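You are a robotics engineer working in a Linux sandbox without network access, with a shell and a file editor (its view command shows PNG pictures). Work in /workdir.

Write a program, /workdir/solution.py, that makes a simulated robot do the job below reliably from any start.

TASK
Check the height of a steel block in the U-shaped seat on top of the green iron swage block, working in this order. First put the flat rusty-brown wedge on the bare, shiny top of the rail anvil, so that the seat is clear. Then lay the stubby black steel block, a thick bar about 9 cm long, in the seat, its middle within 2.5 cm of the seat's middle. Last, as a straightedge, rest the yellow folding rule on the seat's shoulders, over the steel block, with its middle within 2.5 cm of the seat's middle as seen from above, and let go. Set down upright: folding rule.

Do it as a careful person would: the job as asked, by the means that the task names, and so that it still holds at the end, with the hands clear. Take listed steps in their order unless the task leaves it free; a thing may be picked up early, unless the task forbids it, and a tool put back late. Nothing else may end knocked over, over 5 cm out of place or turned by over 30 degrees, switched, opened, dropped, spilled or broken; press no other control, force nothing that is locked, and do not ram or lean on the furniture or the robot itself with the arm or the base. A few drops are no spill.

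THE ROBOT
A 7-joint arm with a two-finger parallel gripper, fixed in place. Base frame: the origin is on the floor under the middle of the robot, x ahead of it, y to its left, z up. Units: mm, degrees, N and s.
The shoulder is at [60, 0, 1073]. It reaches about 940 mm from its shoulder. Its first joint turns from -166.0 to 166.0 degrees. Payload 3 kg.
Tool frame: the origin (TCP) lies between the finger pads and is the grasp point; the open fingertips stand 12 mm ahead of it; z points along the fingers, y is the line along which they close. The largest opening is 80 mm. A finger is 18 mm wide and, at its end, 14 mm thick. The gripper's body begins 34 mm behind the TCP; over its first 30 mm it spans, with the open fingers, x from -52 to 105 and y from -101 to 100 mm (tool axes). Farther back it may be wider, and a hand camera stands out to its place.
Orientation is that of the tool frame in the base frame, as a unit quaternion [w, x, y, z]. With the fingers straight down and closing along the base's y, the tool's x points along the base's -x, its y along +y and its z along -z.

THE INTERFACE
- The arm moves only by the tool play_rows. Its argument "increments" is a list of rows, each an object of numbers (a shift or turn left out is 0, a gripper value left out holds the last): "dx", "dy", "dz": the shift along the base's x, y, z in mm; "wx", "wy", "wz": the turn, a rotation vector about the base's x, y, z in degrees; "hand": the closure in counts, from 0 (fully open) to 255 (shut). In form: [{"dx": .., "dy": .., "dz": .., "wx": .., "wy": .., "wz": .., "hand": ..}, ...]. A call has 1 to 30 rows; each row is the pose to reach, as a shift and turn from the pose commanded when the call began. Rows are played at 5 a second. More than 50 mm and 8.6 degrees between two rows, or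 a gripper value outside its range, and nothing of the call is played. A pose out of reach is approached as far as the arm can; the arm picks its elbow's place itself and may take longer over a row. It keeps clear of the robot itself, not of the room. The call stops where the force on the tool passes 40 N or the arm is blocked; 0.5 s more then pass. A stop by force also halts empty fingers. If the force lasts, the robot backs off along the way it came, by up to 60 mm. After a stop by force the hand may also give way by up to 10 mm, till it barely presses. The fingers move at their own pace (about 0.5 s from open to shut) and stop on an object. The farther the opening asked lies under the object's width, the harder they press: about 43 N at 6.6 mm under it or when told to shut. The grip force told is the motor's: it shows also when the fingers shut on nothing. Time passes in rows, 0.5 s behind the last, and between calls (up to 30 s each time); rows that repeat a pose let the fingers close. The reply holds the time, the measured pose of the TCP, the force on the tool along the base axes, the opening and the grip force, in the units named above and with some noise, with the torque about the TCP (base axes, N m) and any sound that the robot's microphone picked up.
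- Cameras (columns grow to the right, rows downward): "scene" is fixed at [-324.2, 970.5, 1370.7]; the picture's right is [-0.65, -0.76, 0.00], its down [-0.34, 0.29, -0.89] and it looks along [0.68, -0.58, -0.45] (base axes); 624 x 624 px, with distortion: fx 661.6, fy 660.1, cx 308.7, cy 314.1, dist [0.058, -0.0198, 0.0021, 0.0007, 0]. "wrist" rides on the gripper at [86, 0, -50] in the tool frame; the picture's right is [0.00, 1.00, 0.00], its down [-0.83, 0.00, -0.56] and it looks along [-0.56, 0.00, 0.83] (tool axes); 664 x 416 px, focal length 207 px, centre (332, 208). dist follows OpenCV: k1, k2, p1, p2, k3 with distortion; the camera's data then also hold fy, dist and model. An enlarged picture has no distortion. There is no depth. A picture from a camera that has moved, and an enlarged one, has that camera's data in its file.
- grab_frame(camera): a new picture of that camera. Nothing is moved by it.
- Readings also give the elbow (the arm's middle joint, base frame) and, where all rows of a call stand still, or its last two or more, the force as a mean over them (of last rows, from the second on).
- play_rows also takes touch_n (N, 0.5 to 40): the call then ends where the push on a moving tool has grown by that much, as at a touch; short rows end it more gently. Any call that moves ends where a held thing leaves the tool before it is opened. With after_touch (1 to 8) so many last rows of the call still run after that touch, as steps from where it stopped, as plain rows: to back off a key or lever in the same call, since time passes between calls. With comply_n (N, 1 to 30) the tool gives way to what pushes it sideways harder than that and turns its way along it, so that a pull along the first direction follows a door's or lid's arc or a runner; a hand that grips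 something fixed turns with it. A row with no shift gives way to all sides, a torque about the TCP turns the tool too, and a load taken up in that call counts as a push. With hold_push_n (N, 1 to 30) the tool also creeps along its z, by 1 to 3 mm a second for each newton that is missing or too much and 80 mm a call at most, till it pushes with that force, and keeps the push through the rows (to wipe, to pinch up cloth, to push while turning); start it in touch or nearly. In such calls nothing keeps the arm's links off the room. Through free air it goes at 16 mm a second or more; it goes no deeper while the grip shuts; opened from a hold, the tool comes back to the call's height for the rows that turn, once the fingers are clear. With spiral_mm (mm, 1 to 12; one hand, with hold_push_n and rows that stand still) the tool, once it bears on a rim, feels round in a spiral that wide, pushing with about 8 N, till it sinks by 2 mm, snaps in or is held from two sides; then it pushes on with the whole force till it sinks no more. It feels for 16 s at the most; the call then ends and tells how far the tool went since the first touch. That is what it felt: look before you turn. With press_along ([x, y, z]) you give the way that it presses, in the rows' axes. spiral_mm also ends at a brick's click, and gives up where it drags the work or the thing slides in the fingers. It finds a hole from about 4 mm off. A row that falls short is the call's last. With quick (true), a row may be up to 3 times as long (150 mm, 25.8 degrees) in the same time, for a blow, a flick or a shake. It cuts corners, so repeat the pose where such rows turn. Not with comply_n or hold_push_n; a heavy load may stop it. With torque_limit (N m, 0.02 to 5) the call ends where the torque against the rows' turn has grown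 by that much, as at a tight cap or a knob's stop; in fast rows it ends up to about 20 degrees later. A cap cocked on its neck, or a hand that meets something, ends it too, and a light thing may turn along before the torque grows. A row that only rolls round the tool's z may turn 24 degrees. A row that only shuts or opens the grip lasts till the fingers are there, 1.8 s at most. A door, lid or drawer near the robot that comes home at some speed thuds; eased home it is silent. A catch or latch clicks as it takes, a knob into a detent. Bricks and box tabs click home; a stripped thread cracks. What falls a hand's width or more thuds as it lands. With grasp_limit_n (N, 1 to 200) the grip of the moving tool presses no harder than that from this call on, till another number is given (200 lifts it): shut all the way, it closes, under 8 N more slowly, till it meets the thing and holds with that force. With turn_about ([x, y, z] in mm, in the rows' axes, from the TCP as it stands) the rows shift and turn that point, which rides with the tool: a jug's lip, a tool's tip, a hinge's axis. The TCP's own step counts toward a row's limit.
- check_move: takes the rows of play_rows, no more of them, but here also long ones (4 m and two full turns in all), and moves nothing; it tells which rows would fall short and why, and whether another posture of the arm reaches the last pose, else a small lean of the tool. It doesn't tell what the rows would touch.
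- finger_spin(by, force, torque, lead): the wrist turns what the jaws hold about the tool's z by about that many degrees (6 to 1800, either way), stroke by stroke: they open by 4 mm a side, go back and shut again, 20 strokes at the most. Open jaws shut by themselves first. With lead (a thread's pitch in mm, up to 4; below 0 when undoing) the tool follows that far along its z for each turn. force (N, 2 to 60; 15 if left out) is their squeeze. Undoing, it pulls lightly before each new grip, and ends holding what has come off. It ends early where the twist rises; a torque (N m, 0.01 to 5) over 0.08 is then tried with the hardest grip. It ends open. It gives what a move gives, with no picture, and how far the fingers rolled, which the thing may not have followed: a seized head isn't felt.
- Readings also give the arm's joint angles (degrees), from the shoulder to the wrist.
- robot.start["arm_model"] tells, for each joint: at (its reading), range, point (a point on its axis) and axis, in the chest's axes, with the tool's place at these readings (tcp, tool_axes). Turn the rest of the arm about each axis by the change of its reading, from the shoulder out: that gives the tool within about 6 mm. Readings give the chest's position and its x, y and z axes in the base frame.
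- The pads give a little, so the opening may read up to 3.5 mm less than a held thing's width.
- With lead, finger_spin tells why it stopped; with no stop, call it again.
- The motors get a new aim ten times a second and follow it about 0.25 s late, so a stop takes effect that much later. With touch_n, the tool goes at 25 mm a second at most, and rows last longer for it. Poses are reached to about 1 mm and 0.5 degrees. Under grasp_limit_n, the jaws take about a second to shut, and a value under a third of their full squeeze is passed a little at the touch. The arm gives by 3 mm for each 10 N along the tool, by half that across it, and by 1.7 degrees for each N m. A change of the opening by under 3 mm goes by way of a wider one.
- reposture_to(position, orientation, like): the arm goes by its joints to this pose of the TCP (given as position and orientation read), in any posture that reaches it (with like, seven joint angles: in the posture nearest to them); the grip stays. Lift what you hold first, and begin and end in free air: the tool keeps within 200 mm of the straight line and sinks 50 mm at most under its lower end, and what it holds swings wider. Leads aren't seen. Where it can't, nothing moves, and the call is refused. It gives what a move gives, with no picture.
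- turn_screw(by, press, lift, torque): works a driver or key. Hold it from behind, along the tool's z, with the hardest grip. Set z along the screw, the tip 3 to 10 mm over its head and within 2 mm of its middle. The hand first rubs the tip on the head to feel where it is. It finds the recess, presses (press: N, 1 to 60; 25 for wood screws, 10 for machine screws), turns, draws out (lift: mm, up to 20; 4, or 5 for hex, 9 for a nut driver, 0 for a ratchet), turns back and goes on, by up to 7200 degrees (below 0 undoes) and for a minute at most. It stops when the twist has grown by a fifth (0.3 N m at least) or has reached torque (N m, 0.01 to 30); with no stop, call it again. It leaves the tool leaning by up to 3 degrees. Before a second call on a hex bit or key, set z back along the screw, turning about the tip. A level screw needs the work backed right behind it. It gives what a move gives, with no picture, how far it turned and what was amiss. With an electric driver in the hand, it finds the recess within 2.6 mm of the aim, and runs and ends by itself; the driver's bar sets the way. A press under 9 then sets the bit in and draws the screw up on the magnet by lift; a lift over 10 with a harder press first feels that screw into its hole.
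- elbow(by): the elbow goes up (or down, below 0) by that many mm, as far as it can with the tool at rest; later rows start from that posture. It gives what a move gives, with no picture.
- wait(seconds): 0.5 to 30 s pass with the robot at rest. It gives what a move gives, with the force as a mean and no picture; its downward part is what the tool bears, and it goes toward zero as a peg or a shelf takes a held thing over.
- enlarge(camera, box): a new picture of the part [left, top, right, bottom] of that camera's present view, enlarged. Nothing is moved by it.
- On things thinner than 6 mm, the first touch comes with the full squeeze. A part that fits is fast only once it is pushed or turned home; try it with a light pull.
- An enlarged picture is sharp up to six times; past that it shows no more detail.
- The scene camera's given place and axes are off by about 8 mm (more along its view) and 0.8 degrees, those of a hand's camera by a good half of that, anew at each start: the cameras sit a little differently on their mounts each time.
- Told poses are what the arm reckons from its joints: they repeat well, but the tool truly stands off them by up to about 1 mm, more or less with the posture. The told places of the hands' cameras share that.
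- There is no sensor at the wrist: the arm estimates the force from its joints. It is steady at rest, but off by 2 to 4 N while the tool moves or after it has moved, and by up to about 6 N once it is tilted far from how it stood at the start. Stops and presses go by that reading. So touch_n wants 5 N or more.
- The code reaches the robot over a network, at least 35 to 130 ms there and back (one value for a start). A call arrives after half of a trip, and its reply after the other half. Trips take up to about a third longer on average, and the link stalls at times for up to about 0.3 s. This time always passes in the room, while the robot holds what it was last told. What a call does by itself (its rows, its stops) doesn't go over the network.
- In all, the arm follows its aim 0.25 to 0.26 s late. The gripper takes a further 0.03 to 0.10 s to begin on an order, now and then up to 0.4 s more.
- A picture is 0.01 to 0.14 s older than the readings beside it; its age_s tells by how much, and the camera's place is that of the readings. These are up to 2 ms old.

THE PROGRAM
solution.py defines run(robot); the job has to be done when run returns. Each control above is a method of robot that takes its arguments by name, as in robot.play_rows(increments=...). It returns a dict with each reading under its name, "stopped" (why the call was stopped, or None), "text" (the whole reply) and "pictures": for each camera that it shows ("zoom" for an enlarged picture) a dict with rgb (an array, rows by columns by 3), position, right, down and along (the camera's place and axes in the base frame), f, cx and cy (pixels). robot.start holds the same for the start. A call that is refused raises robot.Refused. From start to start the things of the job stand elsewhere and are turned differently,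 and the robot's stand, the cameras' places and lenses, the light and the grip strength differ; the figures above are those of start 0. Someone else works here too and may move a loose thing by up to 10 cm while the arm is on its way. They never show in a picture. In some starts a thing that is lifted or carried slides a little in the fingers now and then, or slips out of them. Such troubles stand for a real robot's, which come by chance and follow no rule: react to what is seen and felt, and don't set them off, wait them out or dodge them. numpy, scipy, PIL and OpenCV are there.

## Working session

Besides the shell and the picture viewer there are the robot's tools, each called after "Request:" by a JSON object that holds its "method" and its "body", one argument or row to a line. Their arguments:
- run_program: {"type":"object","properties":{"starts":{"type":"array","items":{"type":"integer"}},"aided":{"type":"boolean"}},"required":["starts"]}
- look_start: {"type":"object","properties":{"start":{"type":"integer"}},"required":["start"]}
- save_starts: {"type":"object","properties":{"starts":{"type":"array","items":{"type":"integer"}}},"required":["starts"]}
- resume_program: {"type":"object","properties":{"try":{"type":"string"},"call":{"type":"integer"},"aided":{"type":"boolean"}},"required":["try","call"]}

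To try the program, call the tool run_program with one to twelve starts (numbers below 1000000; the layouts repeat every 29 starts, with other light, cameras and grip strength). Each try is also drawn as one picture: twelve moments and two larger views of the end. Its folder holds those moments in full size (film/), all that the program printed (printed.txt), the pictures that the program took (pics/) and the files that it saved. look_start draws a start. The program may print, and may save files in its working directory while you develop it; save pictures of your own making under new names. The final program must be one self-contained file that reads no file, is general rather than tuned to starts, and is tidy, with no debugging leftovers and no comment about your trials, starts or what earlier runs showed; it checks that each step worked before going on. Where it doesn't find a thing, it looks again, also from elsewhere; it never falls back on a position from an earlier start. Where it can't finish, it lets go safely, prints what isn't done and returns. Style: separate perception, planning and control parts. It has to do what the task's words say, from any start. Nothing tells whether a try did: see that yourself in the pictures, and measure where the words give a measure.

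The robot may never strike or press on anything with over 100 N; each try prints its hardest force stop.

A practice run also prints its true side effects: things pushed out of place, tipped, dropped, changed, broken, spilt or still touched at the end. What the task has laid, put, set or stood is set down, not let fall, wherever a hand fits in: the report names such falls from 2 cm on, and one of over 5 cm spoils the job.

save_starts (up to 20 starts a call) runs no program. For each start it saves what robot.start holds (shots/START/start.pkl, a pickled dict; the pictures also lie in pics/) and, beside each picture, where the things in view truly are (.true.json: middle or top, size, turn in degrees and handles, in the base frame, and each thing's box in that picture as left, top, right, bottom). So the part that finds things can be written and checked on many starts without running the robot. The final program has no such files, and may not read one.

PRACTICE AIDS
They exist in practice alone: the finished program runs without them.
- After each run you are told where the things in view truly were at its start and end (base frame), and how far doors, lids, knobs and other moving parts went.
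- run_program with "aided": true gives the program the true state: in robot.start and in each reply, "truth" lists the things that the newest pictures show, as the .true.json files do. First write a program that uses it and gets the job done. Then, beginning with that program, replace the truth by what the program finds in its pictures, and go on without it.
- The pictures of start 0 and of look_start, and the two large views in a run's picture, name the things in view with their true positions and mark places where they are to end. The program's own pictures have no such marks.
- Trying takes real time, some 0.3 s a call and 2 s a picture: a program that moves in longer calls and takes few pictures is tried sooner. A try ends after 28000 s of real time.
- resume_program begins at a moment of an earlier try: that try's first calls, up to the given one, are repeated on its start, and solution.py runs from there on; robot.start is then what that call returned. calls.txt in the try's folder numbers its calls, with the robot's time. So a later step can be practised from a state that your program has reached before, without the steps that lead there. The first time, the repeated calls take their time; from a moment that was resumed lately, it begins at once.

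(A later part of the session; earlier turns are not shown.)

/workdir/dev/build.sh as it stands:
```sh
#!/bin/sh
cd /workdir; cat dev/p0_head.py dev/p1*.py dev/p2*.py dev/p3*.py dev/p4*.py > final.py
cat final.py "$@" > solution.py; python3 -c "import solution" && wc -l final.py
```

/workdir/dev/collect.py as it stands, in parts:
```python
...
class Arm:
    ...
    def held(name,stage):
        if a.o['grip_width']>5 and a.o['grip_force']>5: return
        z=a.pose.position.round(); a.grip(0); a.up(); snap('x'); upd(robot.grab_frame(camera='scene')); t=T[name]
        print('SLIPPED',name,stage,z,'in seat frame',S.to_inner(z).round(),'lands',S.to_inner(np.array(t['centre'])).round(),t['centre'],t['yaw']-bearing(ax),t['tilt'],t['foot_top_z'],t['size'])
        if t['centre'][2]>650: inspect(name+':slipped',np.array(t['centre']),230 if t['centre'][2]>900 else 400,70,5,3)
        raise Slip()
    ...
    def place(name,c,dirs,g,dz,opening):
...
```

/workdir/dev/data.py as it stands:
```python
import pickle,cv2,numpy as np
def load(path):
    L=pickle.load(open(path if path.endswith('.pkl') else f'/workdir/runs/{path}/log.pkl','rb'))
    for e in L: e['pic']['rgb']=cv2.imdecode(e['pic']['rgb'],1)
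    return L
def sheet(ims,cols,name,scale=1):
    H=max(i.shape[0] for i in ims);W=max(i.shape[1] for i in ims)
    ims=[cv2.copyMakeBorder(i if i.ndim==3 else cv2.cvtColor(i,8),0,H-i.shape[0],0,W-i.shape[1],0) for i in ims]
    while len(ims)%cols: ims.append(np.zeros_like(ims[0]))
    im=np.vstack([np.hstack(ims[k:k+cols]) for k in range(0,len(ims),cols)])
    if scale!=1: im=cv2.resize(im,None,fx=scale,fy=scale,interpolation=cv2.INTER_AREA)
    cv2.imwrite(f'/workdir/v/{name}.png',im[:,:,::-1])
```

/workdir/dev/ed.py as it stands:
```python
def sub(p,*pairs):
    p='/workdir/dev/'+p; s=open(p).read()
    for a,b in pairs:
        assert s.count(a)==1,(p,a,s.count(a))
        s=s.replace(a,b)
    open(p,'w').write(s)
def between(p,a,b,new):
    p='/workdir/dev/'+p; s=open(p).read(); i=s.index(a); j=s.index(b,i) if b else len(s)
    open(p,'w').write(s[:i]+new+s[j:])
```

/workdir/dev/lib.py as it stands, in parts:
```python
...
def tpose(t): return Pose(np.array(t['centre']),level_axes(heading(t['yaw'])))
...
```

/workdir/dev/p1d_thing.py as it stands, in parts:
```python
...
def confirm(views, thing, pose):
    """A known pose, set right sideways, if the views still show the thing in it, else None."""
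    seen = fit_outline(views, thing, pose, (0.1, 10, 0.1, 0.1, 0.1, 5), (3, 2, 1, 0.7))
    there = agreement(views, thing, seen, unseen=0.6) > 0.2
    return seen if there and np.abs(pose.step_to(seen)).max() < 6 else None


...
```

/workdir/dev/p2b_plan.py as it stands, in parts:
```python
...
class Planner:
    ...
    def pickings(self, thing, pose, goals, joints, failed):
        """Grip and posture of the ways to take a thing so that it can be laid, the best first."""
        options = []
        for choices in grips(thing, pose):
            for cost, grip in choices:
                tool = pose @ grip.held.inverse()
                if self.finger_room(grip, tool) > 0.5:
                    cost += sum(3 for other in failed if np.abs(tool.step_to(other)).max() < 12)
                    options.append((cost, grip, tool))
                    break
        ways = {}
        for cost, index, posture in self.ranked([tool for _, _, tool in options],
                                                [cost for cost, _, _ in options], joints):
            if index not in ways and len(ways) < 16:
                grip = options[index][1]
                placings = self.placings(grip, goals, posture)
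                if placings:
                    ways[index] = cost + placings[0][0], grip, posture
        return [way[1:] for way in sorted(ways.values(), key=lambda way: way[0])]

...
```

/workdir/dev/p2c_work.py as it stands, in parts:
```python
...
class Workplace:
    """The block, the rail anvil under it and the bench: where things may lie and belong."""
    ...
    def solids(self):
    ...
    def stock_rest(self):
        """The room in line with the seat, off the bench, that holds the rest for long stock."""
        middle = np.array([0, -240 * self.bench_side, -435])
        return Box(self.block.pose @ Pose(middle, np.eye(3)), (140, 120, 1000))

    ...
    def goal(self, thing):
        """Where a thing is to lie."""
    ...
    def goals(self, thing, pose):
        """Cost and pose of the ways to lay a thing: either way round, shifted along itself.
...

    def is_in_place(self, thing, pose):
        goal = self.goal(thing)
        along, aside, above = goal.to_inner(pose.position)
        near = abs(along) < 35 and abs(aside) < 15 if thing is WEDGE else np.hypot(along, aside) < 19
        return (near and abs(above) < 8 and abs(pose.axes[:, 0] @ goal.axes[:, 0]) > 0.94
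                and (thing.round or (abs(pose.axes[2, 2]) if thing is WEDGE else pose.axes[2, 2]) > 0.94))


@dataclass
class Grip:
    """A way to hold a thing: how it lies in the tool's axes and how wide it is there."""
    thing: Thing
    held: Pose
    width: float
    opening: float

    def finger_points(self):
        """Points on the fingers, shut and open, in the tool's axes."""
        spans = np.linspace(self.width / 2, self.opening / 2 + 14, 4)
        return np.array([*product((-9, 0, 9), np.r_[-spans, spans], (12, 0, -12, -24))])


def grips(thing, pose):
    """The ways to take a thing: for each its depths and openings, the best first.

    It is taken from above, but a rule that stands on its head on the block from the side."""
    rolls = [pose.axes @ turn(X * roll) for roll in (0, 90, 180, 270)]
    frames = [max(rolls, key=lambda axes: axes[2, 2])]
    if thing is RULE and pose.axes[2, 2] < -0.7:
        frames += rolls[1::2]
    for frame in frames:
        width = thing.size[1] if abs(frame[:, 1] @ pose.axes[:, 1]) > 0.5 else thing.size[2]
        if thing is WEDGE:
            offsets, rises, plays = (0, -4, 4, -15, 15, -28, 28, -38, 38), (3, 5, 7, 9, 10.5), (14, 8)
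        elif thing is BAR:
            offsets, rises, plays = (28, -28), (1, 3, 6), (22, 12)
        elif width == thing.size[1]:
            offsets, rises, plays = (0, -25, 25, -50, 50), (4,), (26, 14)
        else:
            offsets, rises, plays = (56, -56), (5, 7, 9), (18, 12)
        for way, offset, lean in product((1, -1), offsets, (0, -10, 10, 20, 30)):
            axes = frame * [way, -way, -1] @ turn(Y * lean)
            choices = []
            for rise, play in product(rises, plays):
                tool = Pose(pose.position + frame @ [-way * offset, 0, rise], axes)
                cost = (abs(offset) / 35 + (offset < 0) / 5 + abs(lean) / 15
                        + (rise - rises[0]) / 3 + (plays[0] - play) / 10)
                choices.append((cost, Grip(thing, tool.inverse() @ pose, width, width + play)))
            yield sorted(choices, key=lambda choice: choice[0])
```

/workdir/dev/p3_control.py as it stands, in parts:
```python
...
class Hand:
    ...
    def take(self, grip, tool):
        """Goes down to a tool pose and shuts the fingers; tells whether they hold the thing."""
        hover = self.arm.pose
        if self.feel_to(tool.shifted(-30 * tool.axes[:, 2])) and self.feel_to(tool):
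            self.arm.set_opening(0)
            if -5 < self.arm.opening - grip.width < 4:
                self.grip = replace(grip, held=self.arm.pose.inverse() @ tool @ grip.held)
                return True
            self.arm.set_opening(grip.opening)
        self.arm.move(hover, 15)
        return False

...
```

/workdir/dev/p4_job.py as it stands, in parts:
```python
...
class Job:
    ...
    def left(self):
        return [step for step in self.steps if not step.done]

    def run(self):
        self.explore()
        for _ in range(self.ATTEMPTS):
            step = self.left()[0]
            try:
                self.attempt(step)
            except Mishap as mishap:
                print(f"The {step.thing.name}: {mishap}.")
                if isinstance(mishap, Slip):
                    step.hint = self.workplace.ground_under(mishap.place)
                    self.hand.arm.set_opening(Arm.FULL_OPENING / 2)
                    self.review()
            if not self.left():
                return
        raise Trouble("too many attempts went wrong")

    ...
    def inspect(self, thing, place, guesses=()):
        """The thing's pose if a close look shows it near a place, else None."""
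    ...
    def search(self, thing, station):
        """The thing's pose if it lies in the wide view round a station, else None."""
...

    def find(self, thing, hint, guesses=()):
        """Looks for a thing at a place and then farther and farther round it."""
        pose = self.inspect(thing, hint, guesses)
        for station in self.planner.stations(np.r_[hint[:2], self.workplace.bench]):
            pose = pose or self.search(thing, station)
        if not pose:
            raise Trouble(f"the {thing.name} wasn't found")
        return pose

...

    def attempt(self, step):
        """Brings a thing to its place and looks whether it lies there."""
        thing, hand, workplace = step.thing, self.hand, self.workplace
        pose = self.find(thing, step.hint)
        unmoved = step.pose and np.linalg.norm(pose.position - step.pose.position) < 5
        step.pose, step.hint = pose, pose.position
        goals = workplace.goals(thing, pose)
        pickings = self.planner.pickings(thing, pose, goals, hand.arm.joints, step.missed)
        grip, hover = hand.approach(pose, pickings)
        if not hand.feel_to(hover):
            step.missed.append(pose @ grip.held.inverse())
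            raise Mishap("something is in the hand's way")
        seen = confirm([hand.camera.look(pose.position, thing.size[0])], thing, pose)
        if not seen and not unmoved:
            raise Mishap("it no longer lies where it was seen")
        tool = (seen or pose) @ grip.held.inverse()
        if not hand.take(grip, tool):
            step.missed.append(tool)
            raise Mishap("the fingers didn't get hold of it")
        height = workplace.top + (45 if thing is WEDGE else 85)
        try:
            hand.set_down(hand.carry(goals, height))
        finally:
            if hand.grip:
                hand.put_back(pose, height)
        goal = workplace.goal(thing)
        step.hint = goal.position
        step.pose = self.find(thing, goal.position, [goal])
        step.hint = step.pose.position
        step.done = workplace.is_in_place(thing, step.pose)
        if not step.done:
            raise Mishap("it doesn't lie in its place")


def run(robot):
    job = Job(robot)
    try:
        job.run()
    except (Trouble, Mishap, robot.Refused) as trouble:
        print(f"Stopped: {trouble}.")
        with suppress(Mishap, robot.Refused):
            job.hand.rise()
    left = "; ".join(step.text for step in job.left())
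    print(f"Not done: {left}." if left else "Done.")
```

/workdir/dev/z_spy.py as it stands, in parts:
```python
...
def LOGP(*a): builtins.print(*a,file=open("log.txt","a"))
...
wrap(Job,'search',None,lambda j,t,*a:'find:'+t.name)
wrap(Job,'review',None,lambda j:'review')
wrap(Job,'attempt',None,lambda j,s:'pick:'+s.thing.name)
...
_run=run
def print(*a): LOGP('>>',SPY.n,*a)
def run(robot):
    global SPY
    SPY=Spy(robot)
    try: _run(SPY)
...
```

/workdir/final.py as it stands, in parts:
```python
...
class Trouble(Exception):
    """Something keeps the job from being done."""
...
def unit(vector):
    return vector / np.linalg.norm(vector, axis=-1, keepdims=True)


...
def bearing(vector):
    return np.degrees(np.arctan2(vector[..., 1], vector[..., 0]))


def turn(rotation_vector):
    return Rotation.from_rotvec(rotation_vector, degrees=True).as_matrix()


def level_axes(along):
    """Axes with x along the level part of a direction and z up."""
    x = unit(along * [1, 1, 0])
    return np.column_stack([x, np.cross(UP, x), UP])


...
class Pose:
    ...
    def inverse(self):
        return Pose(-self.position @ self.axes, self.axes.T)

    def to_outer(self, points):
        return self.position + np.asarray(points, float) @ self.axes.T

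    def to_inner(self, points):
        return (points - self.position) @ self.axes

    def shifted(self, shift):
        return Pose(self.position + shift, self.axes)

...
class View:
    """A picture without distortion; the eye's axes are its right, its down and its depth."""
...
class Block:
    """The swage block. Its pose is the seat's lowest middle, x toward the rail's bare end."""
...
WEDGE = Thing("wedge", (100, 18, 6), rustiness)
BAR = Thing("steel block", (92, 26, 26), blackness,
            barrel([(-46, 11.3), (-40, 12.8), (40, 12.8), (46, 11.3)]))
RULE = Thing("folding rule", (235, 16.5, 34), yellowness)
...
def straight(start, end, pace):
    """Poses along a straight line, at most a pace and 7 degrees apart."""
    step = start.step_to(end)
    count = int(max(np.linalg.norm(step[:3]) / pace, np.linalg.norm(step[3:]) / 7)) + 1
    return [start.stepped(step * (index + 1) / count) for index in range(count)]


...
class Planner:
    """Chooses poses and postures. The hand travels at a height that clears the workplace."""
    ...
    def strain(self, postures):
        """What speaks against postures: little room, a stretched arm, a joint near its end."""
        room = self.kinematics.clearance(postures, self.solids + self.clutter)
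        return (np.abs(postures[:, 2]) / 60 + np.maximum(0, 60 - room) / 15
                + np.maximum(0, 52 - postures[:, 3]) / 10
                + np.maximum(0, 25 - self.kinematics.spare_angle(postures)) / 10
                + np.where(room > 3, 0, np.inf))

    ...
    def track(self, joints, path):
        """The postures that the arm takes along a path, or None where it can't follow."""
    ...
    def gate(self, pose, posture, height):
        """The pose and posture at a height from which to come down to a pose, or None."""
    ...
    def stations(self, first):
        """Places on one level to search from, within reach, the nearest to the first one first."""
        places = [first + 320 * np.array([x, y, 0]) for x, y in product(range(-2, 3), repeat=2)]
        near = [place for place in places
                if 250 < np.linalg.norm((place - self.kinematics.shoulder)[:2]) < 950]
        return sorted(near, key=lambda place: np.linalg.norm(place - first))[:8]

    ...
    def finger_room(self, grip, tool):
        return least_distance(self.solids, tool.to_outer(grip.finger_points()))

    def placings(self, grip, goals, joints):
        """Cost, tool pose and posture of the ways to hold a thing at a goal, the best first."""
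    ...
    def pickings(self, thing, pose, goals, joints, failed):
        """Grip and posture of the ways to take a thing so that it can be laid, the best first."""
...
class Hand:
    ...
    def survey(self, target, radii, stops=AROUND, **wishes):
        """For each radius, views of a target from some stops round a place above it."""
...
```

```bash
cd /workdir && cat > dev/plan_lib.py <<'EOF'
exec(open('/workdir/dev/lib.py').read())
import json
def setup(n):
    st=pickle.load(open(f'/workdir/shots/{n}/start.pkl','rb'))
    T={}
    for c in ('scene','wrist'):
        j=json.load(open(f'/workdir/shots/{n}/pics/000_{c}.true.json'))
        for t in (j['things'] if isinstance(j,dict) else j): T[t['name']]=t
    seat=np.array(T['swage groove']['top']); anvil=np.array(T['anvil face']['top'])
    w=Workplace(Block(Pose(seat,level_axes(anvil-seat)))); w.anvil=anvil; w.bench=705.; w.bench_side=-1
    axes = Rotation.from_quat(np.roll(st["orientation"], -1)).as_matrix()
    mount=Pose(np.array(st['position']),axes).inverse()@View.of(st['pictures']['wrist']).eye
    p=Planner(st,mount); p.solids=[*w.solids(),w.stock_rest()]; p.travel_height=w.top+145
    return st,T,w,p
EOF
cat > dev/t1.py <<'EOF'
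exec(open('/workdir/dev/plan_lib.py').read())
st,T,w,p=setup(99)
for dz,dx in ((0,0),(-1,0),(0,1),(0,-1),(1,0)):
    pose=tpose(T['rusty wedge']).shifted(UP*dz+w.block.pose.axes[:,0]*dx)
    print(dz,dx)
    for ch in grips(WEDGE,pose):
        ch=list(ch)
        g=ch[0][1]; tool=pose@g.held.inverse()
        if abs(tool.axes[2,2])>0.999 and tool.axes[:,0]@pose.axes[:,0]>0:
            print('  off',g.held.position[0].round(),[(round(g.held.position[2],1),int(g.opening),round(p.finger_room(g,pose@g.held.inverse()),1)) for c,g in sorted(ch,key=lambda c:(c[1].opening,c[1].held.position[2]))][:5]) if dz==dx==0 else None
    r=p.pickings(WEDGE,pose,w.goals(WEDGE,pose),np.array(st['joint angles']),[])
    print([(g.held.position.round(1),g.opening) for g,q in r[:4]])
EOF
python3 dev/t1.py | sed 's/np.float64//g'
```

```text
0 0
  off 0.0 [((3.0), 26, (-3.0)), ((5.0), 26, (-1.6)), ((7.0), 26, (-0.1)), ((9.0), 26, (2.1)), ((10.5), 26, (3.3))]
  off -4.0 [((3.0), 26, (-5.0)), ((5.0), 26, (-3.5)), ((7.0), 26, (-1.7)), ((9.0), 26, (0.1)), ((10.5), 26, (2.1))]
  off 4.0 [((3.0), 26, (-1.4)), ((5.0), 26, (-0.3)), ((7.0), 26, (2.5)), ((9.0), 26, (4.2)), ((10.5), 26, (5.2))]
  off -15.0 [((3.0), 26, (-5.5)), ((5.0), 26, (-3.6)), ((7.0), 26, (-1.7)), ((9.0), 26, (-0.2)), ((10.5), 26, (2.1))]
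  off 15.0 [((3.0), 26, (-3.6)), ((5.0), 26, (-1.7)), ((7.0), 26, (-0.5)), ((9.0), 26, (2.5)), ((10.5), 26, (4.0))]
  off -28.0 [((3.0), 26, (-5.2)), ((5.0), 26, (-3.6)), ((7.0), 26, (-1.7)), ((9.0), 26, (-0.4)), ((10.5), 26, (2.0))]
  off 28.0 [((3.0), 26, (-3.4)), ((5.0), 26, (-1.6)), ((7.0), 26, (0.5)), ((9.0), 26, (2.6)), ((10.5), 26, (4.1))]
  off -38.0 [((3.0), 26, (-4.9)), ((5.0), 26, (-3.1)), ((7.0), 26, (-1.5)), ((9.0), 26, (1.5)), ((10.5), 26, (2.3))]
  off 38.0 [((3.0), 26, (-3.5)), ((5.0), 26, (-1.7)), ((7.0), 26, (-0.1)), ((9.0), 26, (2.6)), ((10.5), 26, (4.0))]
[(array([0., 0., 9.]), (32.0)), (array([4., 0., 9.]), (32.0)), (array([-4.,  0.,  7.]), (32.0)), (array([-15.,   0.,   7.]), (32.0))]
-1 0
[(array([ 0. ,  0. , 10.5]), (32.0)), (array([ 4. ,  0. , 10.5]), (32.0)), (array([-15.,   0.,   9.]), (32.0)), (array([-28.,   0.,   9.]), (32.0))]
0 1
[(array([4., 0., 9.]), (32.0)), (array([ 0. ,  0. , 10.5]), (32.0)), (array([28.,  0.,  9.]), (32.0)), (array([-28.,   0.,   9.]), (32.0))]
0 -1
[(array([ 4. ,  0. , 10.5]), (32.0)), (array([-4.,  0.,  5.]), (26.0)), (array([-15.,   0.,   7.]), (32.0)), (array([0., 0., 7.]), (26.0))]
1 0
[(array([4., 0., 9.]), (32.0)), (array([-4.,  0.,  5.]), (26.0)), (array([-15.,   0.,   7.]), (32.0)), (array([0., 0., 7.]), (26.0))]
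```

```bash
cd /workdir && cat > dev/t1.py <<'EOF'
exec(open('/workdir/dev/plan_lib.py').read())
st,T,w,p=setup(99)
print(p.kinematics.limits)
w.block.pose.position[:]=[484.6,44.4,983.8]; w.anvil=w.block.pose.to_outer([219,0,-139])
p.solids=[*w.solids(),w.stock_rest()]
for dx,dy in ((0,0),(.3,0),(-.3,0),(0,.3)):
  pose=tpose(T['rusty wedge']).shifted(np.array([dx,dy,0]))
  goals=w.goals(WEDGE,pose)
  r=p.pickings(WEDGE,pose,goals,np.array(st['joint angles']),[])
  for g,q in r[:8]:
    tool=pose@g.held.inverse(); pl=p.placings(g,goals,q)
    hover = tool.shifted(-70 * tool.axes[:, 2]); ps=p.track(q, straight(tool, hover, 35))
    print(g.held.position.round(1),g.opening,q.round(),p.strain(q[None]).round(1),round(pl[0][0],2),pl[0][2].round(), ps is not None and p.gate(hover,ps[-1],p.travel_height) is not None)
  print()
EOF
python3 dev/t1.py | sed 's/np.float64//g' | head -30; sed -n 58,66p runs/014_start99/calls.txt | cut -c1-200
```

```text
[[-164.  164.]
 [ -99.   99.]
 [-164.  164.]
 [   6.  174.]
 [-164.  164.]
 [ -33.  179.]
 [-209.  119.]]
[-15.   0.   7.] 32.0 [  4. -18.   0. 145.  -0.  53. -86.] [0.8] 2.57 [ -21.   40.   45.  109.  -38.   47. -183.] True
[4. 0. 9.] 32.0 [  7. -18.   0. 144.  -0.  53. -83.] [0.8] 2.45 [ -23.   37.   45.  113.  -36.   45. -184.] True
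[0. 0. 7.] 26.0 [  6. -18.   0. 145.  -0.  53. -84.] [0.9] 2.58 [ -23.   38.   45.  112.  -37.   46. -183.] True
[-28.   0.   7.] 32.0 [  2. -18.   0. 145.  -0.  53. -88.] [0.8] 2.57 [ -20.   42.   45.  106.  -39.   49. -182.] True
[-4.  0.  5.] 26.0 [  6. -17.   0. 145.  -0.  53. -84.] [1.1] 3.21 [ -23.   38.   45.  111.  -37.   46. -184.] True
[28.  0.  7.] 32.0 [  2. -18.   0. 145.  -0.  53.  92.] [0.8] 2.66 [ 21.  31.   0. 108.  -0.  41. -26.] True
[15.  0.  7.] 32.0 [  4. -18.   0. 145.  -0.  53.  94.] [0.8] 3.3 [ 20.  29.   0. 111.  -0.  40. -27.] True
[15.  0.  9.] 32.0 [  8. -17.   0. 144.  -0.  53. -82.] [0.8] 2.99 [ 20.  29.   0. 111.  -0.  40. -27.] True

[-15.   0.   7.] 32.0 [  4. -18.   0. 145.  -0.  53. -86.] [0.8] 2.57 [ -21.   40.   45.  109.  -38.   47. -183.] True
[4. 0. 9.] 32.0 [  7. -18.   0. 144.  -0.  53. -83.] [0.8] 2.45 [ -23.   37.   45.  113.  -36.   45. -184.] True
[0. 0. 7.] 26.0 [  6. -18.   0. 145.  -0.  53. -84.] [0.9] 2.58 [ -23.   38.   45.  112.  -37.   46. -183.] True
[-28.   0.   7.] 32.0 [  2. -18.   0. 145.  -0.  53. -88.] [0.8] 2.57 [ -20.   42.   45.  106.  -39.   49. -182.] True
[-4.  0.  5.] 26.0 [  6. -17.   0. 145.  -0.  53. -84.] [1.1] 3.21 [ -23.   38.   45.  111.  -37.   46. -184.] True
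[28.  0.  7.] 32.0 [  2. -18.   0. 145.  -0.  53.  92.] [0.8] 2.66 [ 21.  31.   0. 108.  -0.  41. -26.] True
[-38.   0.   7.] 32.0 [  1. -18.   0. 145.  -0.  53. -89.] [0.8] 2.56 [ -19.   43.   45.  104.  -39.   50. -182.] True
[15.  0.  7.] 32.0 [  4. -18.   0. 145.  -0.  53.  94.] [0.8] 3.3 [ 20.  29.   0. 111.  -0.  40. -27.] True

[-15.   0.   7.] 32.0 [  4. -18.   0. 145.  -0.  53. -86.] [0.8] 2.57 [ -21.   40.   45.  109.  -38.   47. -183.] True
[4. 0. 9.] 32.0 [  7. -18.   0. 145.  -0.  53. -83.] [0.8] 2.45 [ -23.   37.   45.  113.  -36.   45. -184.] True
[0. 0. 7.] 26.0 [  6. -18.   0. 145.  -0.  53. -84.] [0.9] 2.58 [ -23.   38.   45.  112.  -37.   46. -183.] True
[-28.   0.   7.] 32.0 [  2. -18.   0. 145.  -0.  53. -88.] [0.8] 2.57 [ -20.   42.   45.  106.  -39.   49. -182.] True
[-4.  0.  5.] 26.0 [  6. -18.   0. 145.  -0.  53. -84.] [1.1] 3.21 [ -23.   38.   45.  111.  -37.   46. -184.] True
58 67.7 s reposture_to
59 69.3 s play_rows
60 70.5 s play_rows
61 74.0 s play_rows
62 74.1 s enlarge
63 76.8 s play_rows
64 79.0 s play_rows
65 79.8 s play_rows
66 81.6 s play_rows
```

```bash
cd /workdir && for d in runs/*; do if [ -f $d/log.txt ]; then r=$(grep -h -i "left t\|slipped\|thud" $d/log.txt | cut -c1-130 | tr '\n' '|'); [ -n "$r" ] && echo "$d: $r"; elif [ -f $d/printed.txt ]; then r=$(grep -h -i "left t\|slipped\|thud" $d/printed.txt | cut -c1-130 | tr '\n' '|'); [ -n "$r" ] && echo "$d: $r"; fi; done | cut -c1-330; ls runs | wc -l
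```

```text
runs/004_start0: lift 83.2 [721.5, 296.8, 767.1] stopped in row 6: the held thing left the tool; the commanded pose is now the measured one F [-1.2|
runs/004_start4: touch 22.6 [306.0, 665.3, 877.9] stopped in row 4: the held thing left the tool; the commanded pose is now the measured one F [-1.|
runs/005_start4: up 38.8 [310.7, 445.2, 1150.2] stopped in row 5: the held thing left the tool; the commanded pose is now the measured one F [-2.7,|repost[  70.   31.   -0.   64.    0.   86. -202.] 46.8 [306.3, 665.0, 1149.9] None F [-2.2, 1.6, 1.2] M [-0.14, -0.12, -0.06] w 0.|
runs/006_start4: 40.4 1121 0.0 20.3 [-11.   12.6 131.3] 10 stopped in row 1: the held thing left the tool; the commanded pose is now the measured o|
runs/008_start31: lift 36.2 [382.4, 374.1, 1080.7] stopped in row 10: the held thing left the tool; the commanded pose is now the measured one F [0.|SLIPPED rusty wedge lift [ 382.  374. 1081.] in seat frame [ 0.  0. 96.] lands [1. 3. 3.] [379.0, 375.0, 988.0] -271.0 169 [981.0,|VIEW rusty wedge:slipped 0.0 0.10640485979895317|
runs/008_start44: up 109.1 [618.6, 437.3, 1138.4] stopped in row 14: the held thing left the tool; the commanded pose is now the measured one F [-2.|SLIPPED stubby steel bar up [ 619.  437. 1138.] in seat frame [ -16. -237.  153.] lands [ -51. -232. -267.] [616.0, 402.0, 718.0] |VIEW stubby steel bar:slipped 0.0 0.18758851020645
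runs/008_start46: lift 35.3 [310.6, 444.7, 1068.9] stopped in row 8: the held thing left the tool; the commanded pose is now the measured one F [-1.|SLIPPED rusty wedge lift [ 311.  445. 1069.] in seat frame [ 0.  0. 84.] lands [-216.  700. -978.] [-381.0, 205.0, 7.0] -118.0 33 |up 138.7 [774.4, 220.7, 930.5] stopped in row 7: t
runs/008_start48: up 110.0 [625.2, 440.8, 1004.6] stopped in row 10: the held thing left the tool; the commanded pose is now the measured one F [0.1|SLIPPED stubby steel bar up [ 625.  441. 1005.] in seat frame [ -12. -243.   20.] lands [ -10. -249. -267.] [631.0, 444.0, 718.0] |VIEW stubby steel bar:slipped 0.0 0.19564868843295
runs/012_start32:   stop 65 81.8 carry:wedge stopped in row 9: the held thing left th [ 614.4 -338.7 1058.9] F [0.5, 2.5, -2.2] w 9.0 heard: thud|>> 65 The wedge: it slipped out of the fingers; trying again.|  stop 166 224.3 carry:steel block stopped in row 14: the held thing left t [ 330.8 -598.4 1101. ] F [0.4, 0.0, -0.7] w 16
runs/012_start46:   stop 130 171.5 carry:steel block stopped in row 14: the held thing left t [ 564.1  453.4 1099.6] F [0.3, 0.3, 0.3] w 22.6 heard:|>> 130 The steel block: the arm stopped short (stopped in row 14: the held thing left the tool; the commanded pose is now the meas|>> 132 Stopped: it slipped out of the fingers.|
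runs/013_start87: >> 155 The folding rule: it slipped out of the fingers.|
runs/013_start89: >> 203 The folding rule: it slipped out of the fingers.|
runs/013_start96: >> 159 The folding rule: it slipped out of the fingers.|
runs/014_start101:   stop 105 carry row 14: the held thing left t [  -2. -255.  116.] heard: thud|>> 105 The steel block: it slipped out of the fingers.|
runs/014_start87: >> 144 The folding rule: it slipped out of the fingers.|
runs/014_start90: >> 144 The folding rule: it slipped out of the fingers.|
runs/014_start96: >> 181 The folding rule: it slipped out of the fingers.|
runs/015_start101: 149.2 [698.1, 20.5, 1052.6] 0.0 16.8 [-1.4, -1.9, 2.1] [0.28, -0.3, -0.02] [  14.9  -37.5 -334.6] 90 stopped in row 2: the held th|
54
```

```bash
cd /workdir && cat > dev/t1.py <<'EOF'
exec(open('/workdir/dev/plan_lib.py').read())
for n in range(20):
    st,T,w,p=setup(n); s=p.kinematics.shoulder
    o=[]
    for k in ('stubby steel bar','folding rule'):
        c=np.array(T[k]['centre']); o+=[int(np.linalg.norm((c-s)[:2])),int(abs((bearing(c-s)-T[k]['yaw']+90)%180-90))]
    print(n,s.round(),int(np.linalg.norm((w.seat-s)[:2])),int(np.linalg.norm((w.anvil-s)[:2])),o)
EOF
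python3 dev/t1.py; grep -h "locate steel\|locate folding" runs/01[2-4]*/log.txt | awk '$6>0.45' | cut -c1-75 | sed 's/.*locate//' | sort | uniq | awk '{$3="";print}' | tr '\n' ';' | cut -c1-2500
```

```text
0 [  60.   -0. 1073.] 545 755 [683, 82, 724, 69]
1 [  60.   -0. 1073.] 545 755 [683, 82, 724, 69]
2 [  60.   -0. 1073.] 493 672 [686, 80, 818, 56]
3 [  60.    0. 1073.] 492 663 [693, 77, 837, 54]
4 [  60.    0. 1073.] 510 708 [677, 89, 765, 62]
5 [  60.   -0. 1073.] 559 754 [727, 89, 810, 63]
6 [  60.   -0. 1073.] 545 755 [683, 82, 724, 69]
7 [  60.   -0. 1073.] 559 754 [727, 89, 810, 63]
8 [  60.    0. 1073.] 493 672 [686, 80, 817, 55]
9 [  60.   -0. 1073.] 467 670 [626, 89, 714, 61]
10 [  60.    0. 1073.] 467 670 [627, 89, 715, 61]
11 [  60.    0. 1073.] 435 629 [612, 84, 729, 56]
12 [  60.    0. 1073.] 427 611 [618, 80, 758, 53]
13 [  60.    0. 1073.] 510 708 [677, 89, 765, 62]
14 [  60.   -0. 1073.] 559 763 [711, 86, 770, 67]
15 [  60.    0. 1073.] 549 736 [730, 85, 834, 60]
16 [  60.    0. 1073.] 427 610 [618, 80, 757, 53]
17 [  60.    0. 1073.] 511 709 [677, 89, 766, 62]
18 [  60.   -0. 1073.] 549 736 [730, 85, 834, 60]
19 [  60.   -0. 1073.] 549 736 [730, 85, 834, 60]
folding rule ;folding rule  [ -57. 122. -260.] err [590.9 289.6;folding rule  [-286. -211. -269.] err [197.4 202.3;folding rule  [-644. -528. -261.] err [-281.1 215.5;folding rule  [-234. -440. -275.] err [79.1 -0.6 -3.;folding rule  [-293. -495. -273.] err [-1.7 -0.6 -1.;folding rule  [-251. -455. -273.] err [56.2 0.3 -1.;folding rule  [-290. -496. -256.] err [-0.3 -3.2 16.;folding rule  [-292. -495. -278.] err [-1. -1.4 -6.;folding rule  [-51. 0. 46.] err [-46.1 -0.1 -0.;folding rule  [-4. 1. 44.] err [-0.1 -2.9 -2.4 0.5;folding rule  [-293. -493. -273.] err [-0.7 1. -1.;folding rule  [-1. 0. 47.]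 err [ 3.2 -0.2 -0.2 -0.3;folding rule  [-223. -484. -262.] err [ 0.9 1.2 -0.;folding rule  [-2. 0. 46.] err [ 0.3 0.2 -0.1 -0.2;folding rule  [-234. -472. -263.] err [ 0.3 0.7 1.;folding rule  [-209. -501. -276.] err [-0.2 0.1 -3.;folding rule  [-233. -473. -263.] err [ 1.3 0.9 -0.;folding rule  [-235. -472. -263.] err [ 1. -0.2 -0.;folding rule  [-4. 1. 47.] err [ 1.1 -0.7 -1.7 0.2;folding rule  [-243. -462. -264.] err [ 0.8 0.2 -0.;folding rule  [-3. 0. 47.] err [ 1.4 0. -0.5 -0.3;folding rule  [-206. -503. -284.] err [ -1. 2.9 -;folding rule  [-234. -472. -263.] err [ 0.5 0.6 -1.;folding rule  [-234. -472. -264.] err [ 0.5 0.4 -0.;folding rule  [-235. -472. -264.] err [ 0.3 0.9 0.;folding rule  [-224. -483. -264.] err [ 1.2 1. -1.;folding rule  [ 4. -1. 46.] err [-0.5 -0.1 0.7 -0.2;folding rule  [-232. -473. -264.] err [ 1.5 -0.6 -0.;folding rule  [-234. -472. -264.] err [ 0. 0. -1.;folding rule  [-235. -473. -264.] err [-0.6 0.1 -1.;folding rule  [-223. -483. -265.] err [ 1.7 0.8 -2.;folding rule  [-233. -473. -264.] err [ 0.1 -0. -0.;folding rule  [-10. 1. 45.] err [ 0.4 -0.3 -1.2 -;folding rule  [-234. -472. -264.] err [ 1. -0.4 -0.;folding rule  [-233. -472. -264.] err [ 2.3 1.4 -1.;folding rule  [-259. -446. -277.] err [ 0.1 1.3 -3.;folding rule  [-3. 0. 46.] err [ 1.5 -0.2 -1.3 -0.3;folding rule  [-232. -474. -264.] err [ 1.4 -0.8 -0.;folding rule  [-232. -473. -263.] err [ 2.1 -0.4 -0.;folding rule  [-260. -446. -275.] err [-0.3 1.9 -2.;steel block  [ 67. -131. -270.] err [131.7 181.9 -;steel block  [-102. -310. -265.] err [ 0.6 -0.8 2.4;steel block  [-100. -310. -266.] err [ 1.1 -1.5 1.7;steel block  [ 1. -12. 15.] err [ 1. -0.1 1.7 -0;steel block  [-101. -310. -266.] err [ 1. -1.1 1.5;steel block  [ 100. -283. -265.] err [0.7 0.9 2.3 0.;steel block  [-102. -310.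 -265.] err [ 0.5 -0.9 2.5;steel block  [ 1. -19. 16.] err [ 1.7 0.6 4.2 -0;steel block  
```

```bash
cd /workdir && cat > dev/e.py <<'EOF'
exec(open('/workdir/dev/ed.py').read())
between('p2c_work.py','@dataclass\nclass Grip:',None,'''@dataclass
class Grip:
    """A way to hold a thing: how it lies in the tool's axes and how wide it is there.

    To reach farther the hand may come rolled about the thing, which then turns to the pads."""
    thing: Thing
    held: Pose
    width: float
    opening: float
    roll: float

    def tool(self, pose):
        """The tool's pose for taking the thing where it lies."""
        return pose @ Pose(np.zeros(3), turn(X * self.roll)) @ self.held.inverse()

    def finger_points(self):
        """Points on the fingers, shut and open, in the tool's axes."""
        spans = np.linspace(self.width / 2, self.opening / 2 + 14, 4)
        return np.array([*product((-9, 0, 9), np.r_[-spans, spans], (12, 0, -12, -24))])


def grip_ranges(thing, on_edge):
    """Where to take a thing: offsets along it with their costs, rises and plays of the fingers."""
    if thing is WEDGE:
        return {0: 0, 4: 0.1, 15: 2.5, 28: 3, 38: 3.5}, (5, 7, 9, 10.5), (14, 8)
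    if thing is BAR:
        return {28: 0}, (1, 3, 5.5, 8), (22, 12)
    if on_edge:
        return {0: 0, 25: 0.7, 50: 1.4, 75: 4, 95: 6}, (4, 8), (26, 14)
    return {56: 0, 90: 4}, (5, 7, 9), (18, 12)


def grips(thing, pose):
    """The ways to take a thing: for each its depths and openings with their costs, best first.

    It is taken from above, but a rule that stands on its head on the block from the side."""
    faces = [pose.axes @ turn(X * angle) for angle in (0, 90, 180, 270)]
    frames = [max(faces, key=lambda axes: axes[2, 2])]
    if thing is RULE and pose.axes[2, 2] < -0.7:
        frames += faces[1::2]
    for frame in frames:
        on_edge = abs(frame[:, 1] @ pose.axes[:, 1]) > 0.5
        width = thing.size[1 if on_edge else 2]
        offsets, rises, plays = grip_ranges(thing, on_edge)
        for way, offset, lean, roll in product((1, -1), {*offsets, *(-each for each in offsets)},
                                               (0, -10, 10, 20, 30, 42), (0, -10, 10, -20, 20)):
            axes = frame * [way, -way, -1] @ turn(Y * lean)
            choices = []
            for rise, play in product(rises, plays):
                tool = Pose(pose.position + frame @ [-way * offset, 0, rise], axes)
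                cost = (offsets[abs(offset)] + (offset < 0) / 5 + abs(lean) / 15 + abs(roll) / 4
                        + (rise - rises[0]) / 4 + (plays[0] - play) / 10)
                choices.append((cost, Grip(thing, tool.inverse() @ pose, width, width + play, roll)))
            yield sorted(choices, key=lambda choice: choice[0])


''')
sub('p2b_plan.py',("tool = pose @ grip.held.inverse()\n                if self.finger_room","tool = grip.tool(pose)\n                if self.finger_room"))
sub('p3_control.py',("tool = pose @ grip.held.inverse()\n            hover","tool = grip.tool(pose)\n            hover"),
 ("if -5 < self.arm.opening - grip.width < 4:","if self.arm.squeeze > 5 and -5 < self.arm.opening - grip.width < 4:"))
sub('p4_job.py',("step.missed.append(pose @ grip.held.inverse())","step.missed.append(grip.tool(pose))"),
 ("tool = (seen or pose) @ grip.held.inverse()","tool = grip.tool(seen or pose)"))
EOF
python3 dev/e.py; cat > dev/mc.py <<'EOF'
exec(open('/workdir/dev/plan_lib.py').read())
rng=np.random.default_rng(1)
def first(p,pose,picks):
    for grip,posture in picks:
        tool=grip.tool(pose); hover=tool.shifted(-70*tool.axes[:,2])
        ps=p.track(posture,straight(tool,hover,35))
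        if ps is not None and p.gate(hover,ps[-1],p.travel_height): return grip,posture
for n in map(int,sys.argv[1:]):
    st,T,w,p=setup(n); s=p.kinematics.shoulder
    for th,k in ((WEDGE,'rusty wedge'),(BAR,'stubby steel bar'),(RULE,'folding rule')):
      for out in (0,) if th is WEDGE else (0,50,100):
        pose=tpose(T[k]); pose=pose.shifted(unit((pose.position-s)*[1,1,0])*out)
        t=time.time(); g=first(p,pose,p.pickings(th,pose,w.goals(th,pose),np.array(st['joint angles']),[]))
        r=int(np.linalg.norm((pose.position-s)[:2]))
        if g: print(n,th.name[:5],r,g[0].held.position.round(),'lean',int(np.degrees(np.arcsin(abs(g[0].held.axes[2,0])))+.5),'roll',g[0].roll,int(g[0].opening),'bend',int(g[1][3]),'%.1fs'%(time.time()-t))
        else: print(n,th.name[:5],r,'NONE')
EOF
python3 dev/mc.py 99 3 5 15
```

```text
99 wedge 427 [0. 0. 9.] lean 0 roll 0 32 bend 144 0.7s
99 steel 618 [-28.   0.   1.] lean 0 roll 0 48 bend 103 0.3s
99 steel 668 [28.  0.  1.] lean 0 roll 0 48 bend 92 0.3s
99 steel 718 [28.  0.  1.] lean 0 roll 0 48 bend 76 0.3s
99 foldi 757 [0. 0. 4.] lean 0 roll 0 42 bend 62 0.7s
99 foldi 807 [50.  0.  4.] lean 0 roll 0 42 bend 49 0.6s
99 foldi 857 [46.  0. 21.] lean 20 roll -10 42 bend 50 0.6s
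3 wedge 492 [0. 0. 9.] lean 0 roll 0 32 bend 132 0.8s
3 steel 693 [-28.   0.   1.] lean 0 roll 0 48 bend 81 0.3s
3 steel 743 [28.  0.  1.] lean 0 roll 0 48 bend 64 0.3s
3 steel 793 [28.  0.  8.] lean 0 roll -10 48 bend 54 0.3s
3 foldi 837 [46.  0. 21.] lean 20 roll 0 42 bend 48 0.8s
3 foldi 887 [88.  0. 36.] lean 20 roll -10 42 bend 44 0.8s
3 foldi 937 NONE
5 wedge 558 [0. 0. 9.] lean 0 roll 0 32 bend 119 0.8s
5 steel 727 [-28.   0.   1.] lean 0 roll 0 48 bend 73 0.3s
5 steel 777 [28. -0.  1.] lean 0 roll 0 48 bend 47 0.3s
5 steel 827 NONE
5 foldi 810 [49.  0. 13.] lean 10 roll 0 42 bend 49 0.7s
5 foldi 860 [69.  0. 29.] lean 20 roll -10 42 bend 42 0.6s
5 foldi 910 NONE
15 wedge 549 [0. 0. 9.] lean 0 roll 0 32 bend 121 0.7s
15 steel 730 [-28.   0.   1.] lean 0 roll 0 48 bend 69 0.3s
15 steel 780 [28.  0.  1.] lean 0 roll 0 48 bend 44 0.3s
15 steel 830 NONE
15 foldi 834 [46.  0. 21.] lean 20 roll 0 42 bend 40 0.6s
15 foldi 884 [39.  0. 32.] lean 30 roll -20 30 bend 38 0.6s
15 foldi 934 NONE
```

```bash
cd /workdir && (time python3 dev/test_find.py o) 2>&1 | cut -c1-330 & cd /workdir && python3 dev/test_find.py n 2>&1 | cut -c1-330; wait
```

```text
('seat:zoom', 'wedge') true [67] maxerr [0.6 0.3 3.  0.1 0.  0. ] FALSE [(14, '46'), (15, '41'), (18, 't4')] [array([39.,  2., 30.])]
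('wedge_done:zoom', 'wedge') true [66, 66, 66, 67, 68, 68, 69, 70, 71] maxerr [2.4 1.3 2.  0.6 0.  0. ] FALSE [(21, '31'), (21, '46'), (21, 't4')] [array([ 240.,  -42., -142.])]
('bar_done:zoom', 'steel block') true [46, 54, 59, 63, 66, 68, 68, 68, 71, 71] maxerr [4.2 5.1 7.2 0.3 0.  0. ] FALSE [(23, '48'), (25, '44')] [array([104.,   6.,  13.])]
('rule_done:zoom', 'folding rule') true [54, 56, 56, 56, 58, 58, 58, 59, 60, 64] maxerr [3.4 3.3 4.4 0.8 1.2 2.7] FALSE [(0, '44'), (0, '46')] [array([72.,  3., 47.])]
('rule_done:zoom', 'steel block') true [19, 19, 22, 27, 28, 30, 31, 32, 34, 63] maxerr [2.5 3.  5.9 3.2 0.  0. ] FALSE [(16, '48'), (18, '44')] [array([-7., 20.,  6.])]
('folding rule:slipped:zoom', 'folding rule') true [65, 71] maxerr [ 0.7  1.1  3.1  0.3  0.  90. ] FALSE [] []
('stubby steel bar:slipped:zoom', 'steel block') true [66, 70] maxerr [0.3 0.2 1.6 0.3 0.  0. ] FALSE [] []

real	1m19.429s
user	1m18.381s
sys	0m0.511s
('wedge', 'wedge') true [56, 59, 60, 61, 61, 62, 63, 64, 64, 64, 64, 70] maxerr [0.9 1.6 1.1 0.9 0.  0. ] FALSE [] []
('bar', 'steel block') true [63, 64, 65, 66, 68, 69, 69, 69, 70, 70, 72, 74] maxerr [1.5 2.9 4.2 0.3 0.  0. ] FALSE [] []
('rule', 'folding rule') true [61, 64, 65, 66, 66, 67, 67, 70, 71, 72, 72, 72] maxerr [1.9 2.1 2.1 0.4 0.  0. ] FALSE [] []
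('wide', 'steel block') true [59, 59, 59, 61, 64, 64, 65, 65, 69, 70, 70, 71] maxerr [1.3 2.8 3.3 0.6 0.  0. ] FALSE [] []
('wide2', 'steel block') true [] maxerr  FALSE [(31, '65'), (36, '61'), (44, '67')] [array([ 277.,  113., -270.])]
('rule+', 'steel block') true [] maxerr  FALSE [(27, '60'), (30, '65'), (31, '75')] [array([ -21., -597., -257.])]
('anvil', 'steel block') true [] maxerr  FALSE [(29, '68'), (30, '58'), (31, '67')] [array([ 278.,  113., -267.])]
('anvil', 'wedge') true [] maxerr  FALSE [(23, '65'), (23, '75'), (24, '60')] [array([ 234.,  -38., -137.])]
('wide', 'wedge') true [] maxerr  FALSE [(32, '70'), (34, '65'), (36, '67')] [array([  82.,  -61., -263.])]
('wide2', 'wedge') true [] maxerr  FALSE [(23, '72'), (26, '61'), (29, '67')] [array([ 257.,   64., -262.])]
```

```bash
cd /workdir && cat > dev/e.py <<'EOF'
exec(open('/workdir/dev/ed.py').read())
between('p4_job.py','    def find(self','    def attempt(','''    def looks(self, thing, hint, guesses):
        """What is found at a place, round it, on the block, on the rail and farther off."""
        workplace = self.workplace
        nearest, *farther = self.planner.stations(np.r_[hint[:2], workplace.bench])
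        yield self.inspect(thing, hint, guesses)
        yield self.search(thing, nearest)
        yield self.inspect(thing, workplace.goal(RULE).position)
        yield self.inspect(thing, workplace.anvil)
        for station in farther:
            yield self.search(thing, station)

    def find(self, step, guesses=()):
        """Finds a step's thing and notes where it lies and whether that is its place."""
        step.done = False
        pose = next(filter(None, self.looks(step.thing, step.hint, guesses)), None)
        if not pose:
            raise Trouble(f"the {step.thing.name} wasn't found")
        step.pose, step.hint = pose, pose.position
        step.done = self.workplace.is_in_place(step.thing, pose)

    def review(self, steps):
        """Takes up again those finished steps whose things no longer lie as they did."""
        for step in steps:
            if step.done:
                views, = self.hand.survey(step.hint, [step.thing.size[0] / 2 + 60])
                if not confirm(views, step.thing, step.pose):
                    self.find(step, [step.pose])

''')
sub('p4_job.py',('''        pose = self.find(thing, step.hint)
        unmoved = step.pose and np.linalg.norm(pose.position - step.pose.position) < 5
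        step.pose, step.hint = pose, pose.position
''','''        before = step.pose
        self.find(step)
        if step.done:
            return
        pose = step.pose
        unmoved = before and np.linalg.norm(pose.position - before.position) < 5
'''),
('''        step.pose = self.find(thing, goal.position, [goal])
        step.hint = step.pose.position
        step.done = workplace.is_in_place(thing, step.pose)
''','''        self.find(step, [goal])
'''))
EOF
echo
```

```text
(no output)
```

```bash
cd /workdir && cat > dev/e.py <<'EOF'
exec(open('/workdir/dev/ed.py').read())
between('p4_job.py','    def find(self','    def attempt(','''    def looks(self, thing, hint, guesses):
        """What is found at a place, round it, on the block, on the rail and farther off."""
        workplace = self.workplace
        stations = self.planner.stations(np.r_[hint[:2], workplace.bench])
        yield self.inspect(thing, hint, guesses)
        yield self.search(thing, stations[0])
        yield self.inspect(thing, workplace.goal(RULE).position)
        yield self.inspect(thing, workplace.anvil)
        for station in stations[1:]:
            yield self.search(thing, station)

    def find(self, step, guesses=()):
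        """Finds a step's thing and notes where it lies."""
        pose = next(filter(None, self.looks(step.thing, step.hint, guesses)), None)
        if not pose:
            raise Trouble(f"the {step.thing.name} wasn't found")
        step.pose, step.hint = pose, pose.position
        return pose

    def review(self, steps):
        """Takes up again those finished steps whose things no longer lie in their places."""
        for step in steps:
            if step.done:
                views, = self.hand.survey(step.hint, [step.thing.size[0] / 2 + 60])
                step.done = bool(confirm(views, step.thing, step.pose))
                if not step.done:
                    step.done = self.workplace.is_in_place(step.thing, self.find(step))

''')
sub('p4_job.py',('''        pose = self.find(thing, step.hint)
        unmoved = step.pose and np.linalg.norm(pose.position - step.pose.position) < 5
        step.pose, step.hint = pose, pose.position
''','''        before, pose = step.pose, self.find(step)
        unmoved = before and np.linalg.norm(pose.position - before.position) < 5
'''),
('''        step.pose = self.find(thing, goal.position, [goal])
        step.hint = step.pose.position
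        step.done = workplace.is_in_place(thing, step.pose)
''','''        step.done = workplace.is_in_place(thing, self.find(step, [goal]))
'''),
('''                    self.review()
            if not self.left():
                return
''','''                    self.review(self.steps)
            if not self.left():
                self.review(self.steps[:1])
            if not self.left():
                return
'''),
('''    except (Trouble, Mishap, robot.Refused) as trouble:''','''    except Exception as trouble:'''))
between('p2c_work.py','    def is_in_place','@dataclass\nclass Grip','''    def is_in_place(self, thing, pose):
        goal = self.goal(thing)
        along, aside, above = np.abs(goal.to_inner(pose.position))
        aligned = abs(pose.axes[:, 0] @ goal.axes[:, 0]) > 0.94 and above < 8
        if thing is WEDGE:
            return aligned and along < 35 and aside < 15 and abs(pose.axes[2, 2]) > 0.94
        return aligned and np.hypot(along, aside) < 19 and (thing is BAR or pose.axes[2, 2] > 0.94)


''')
sub('z_spy.py',("lambda j:'review'","lambda *a:'review'"),
 ("def print(*a): LOGP('>>',SPY.n,*a)","def print(*a):\n    import sys\n    LOGP('>>',SPY.n,*a)\n    if sys.exc_info()[1] and not isinstance(sys.exc_info()[1],(Trouble,Mishap)): LOGP(traceback.format_exc())"))
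EOF
python3 dev/e.py && dev/build.sh dev/z_spy.py
```

```text
1504 final.py
```

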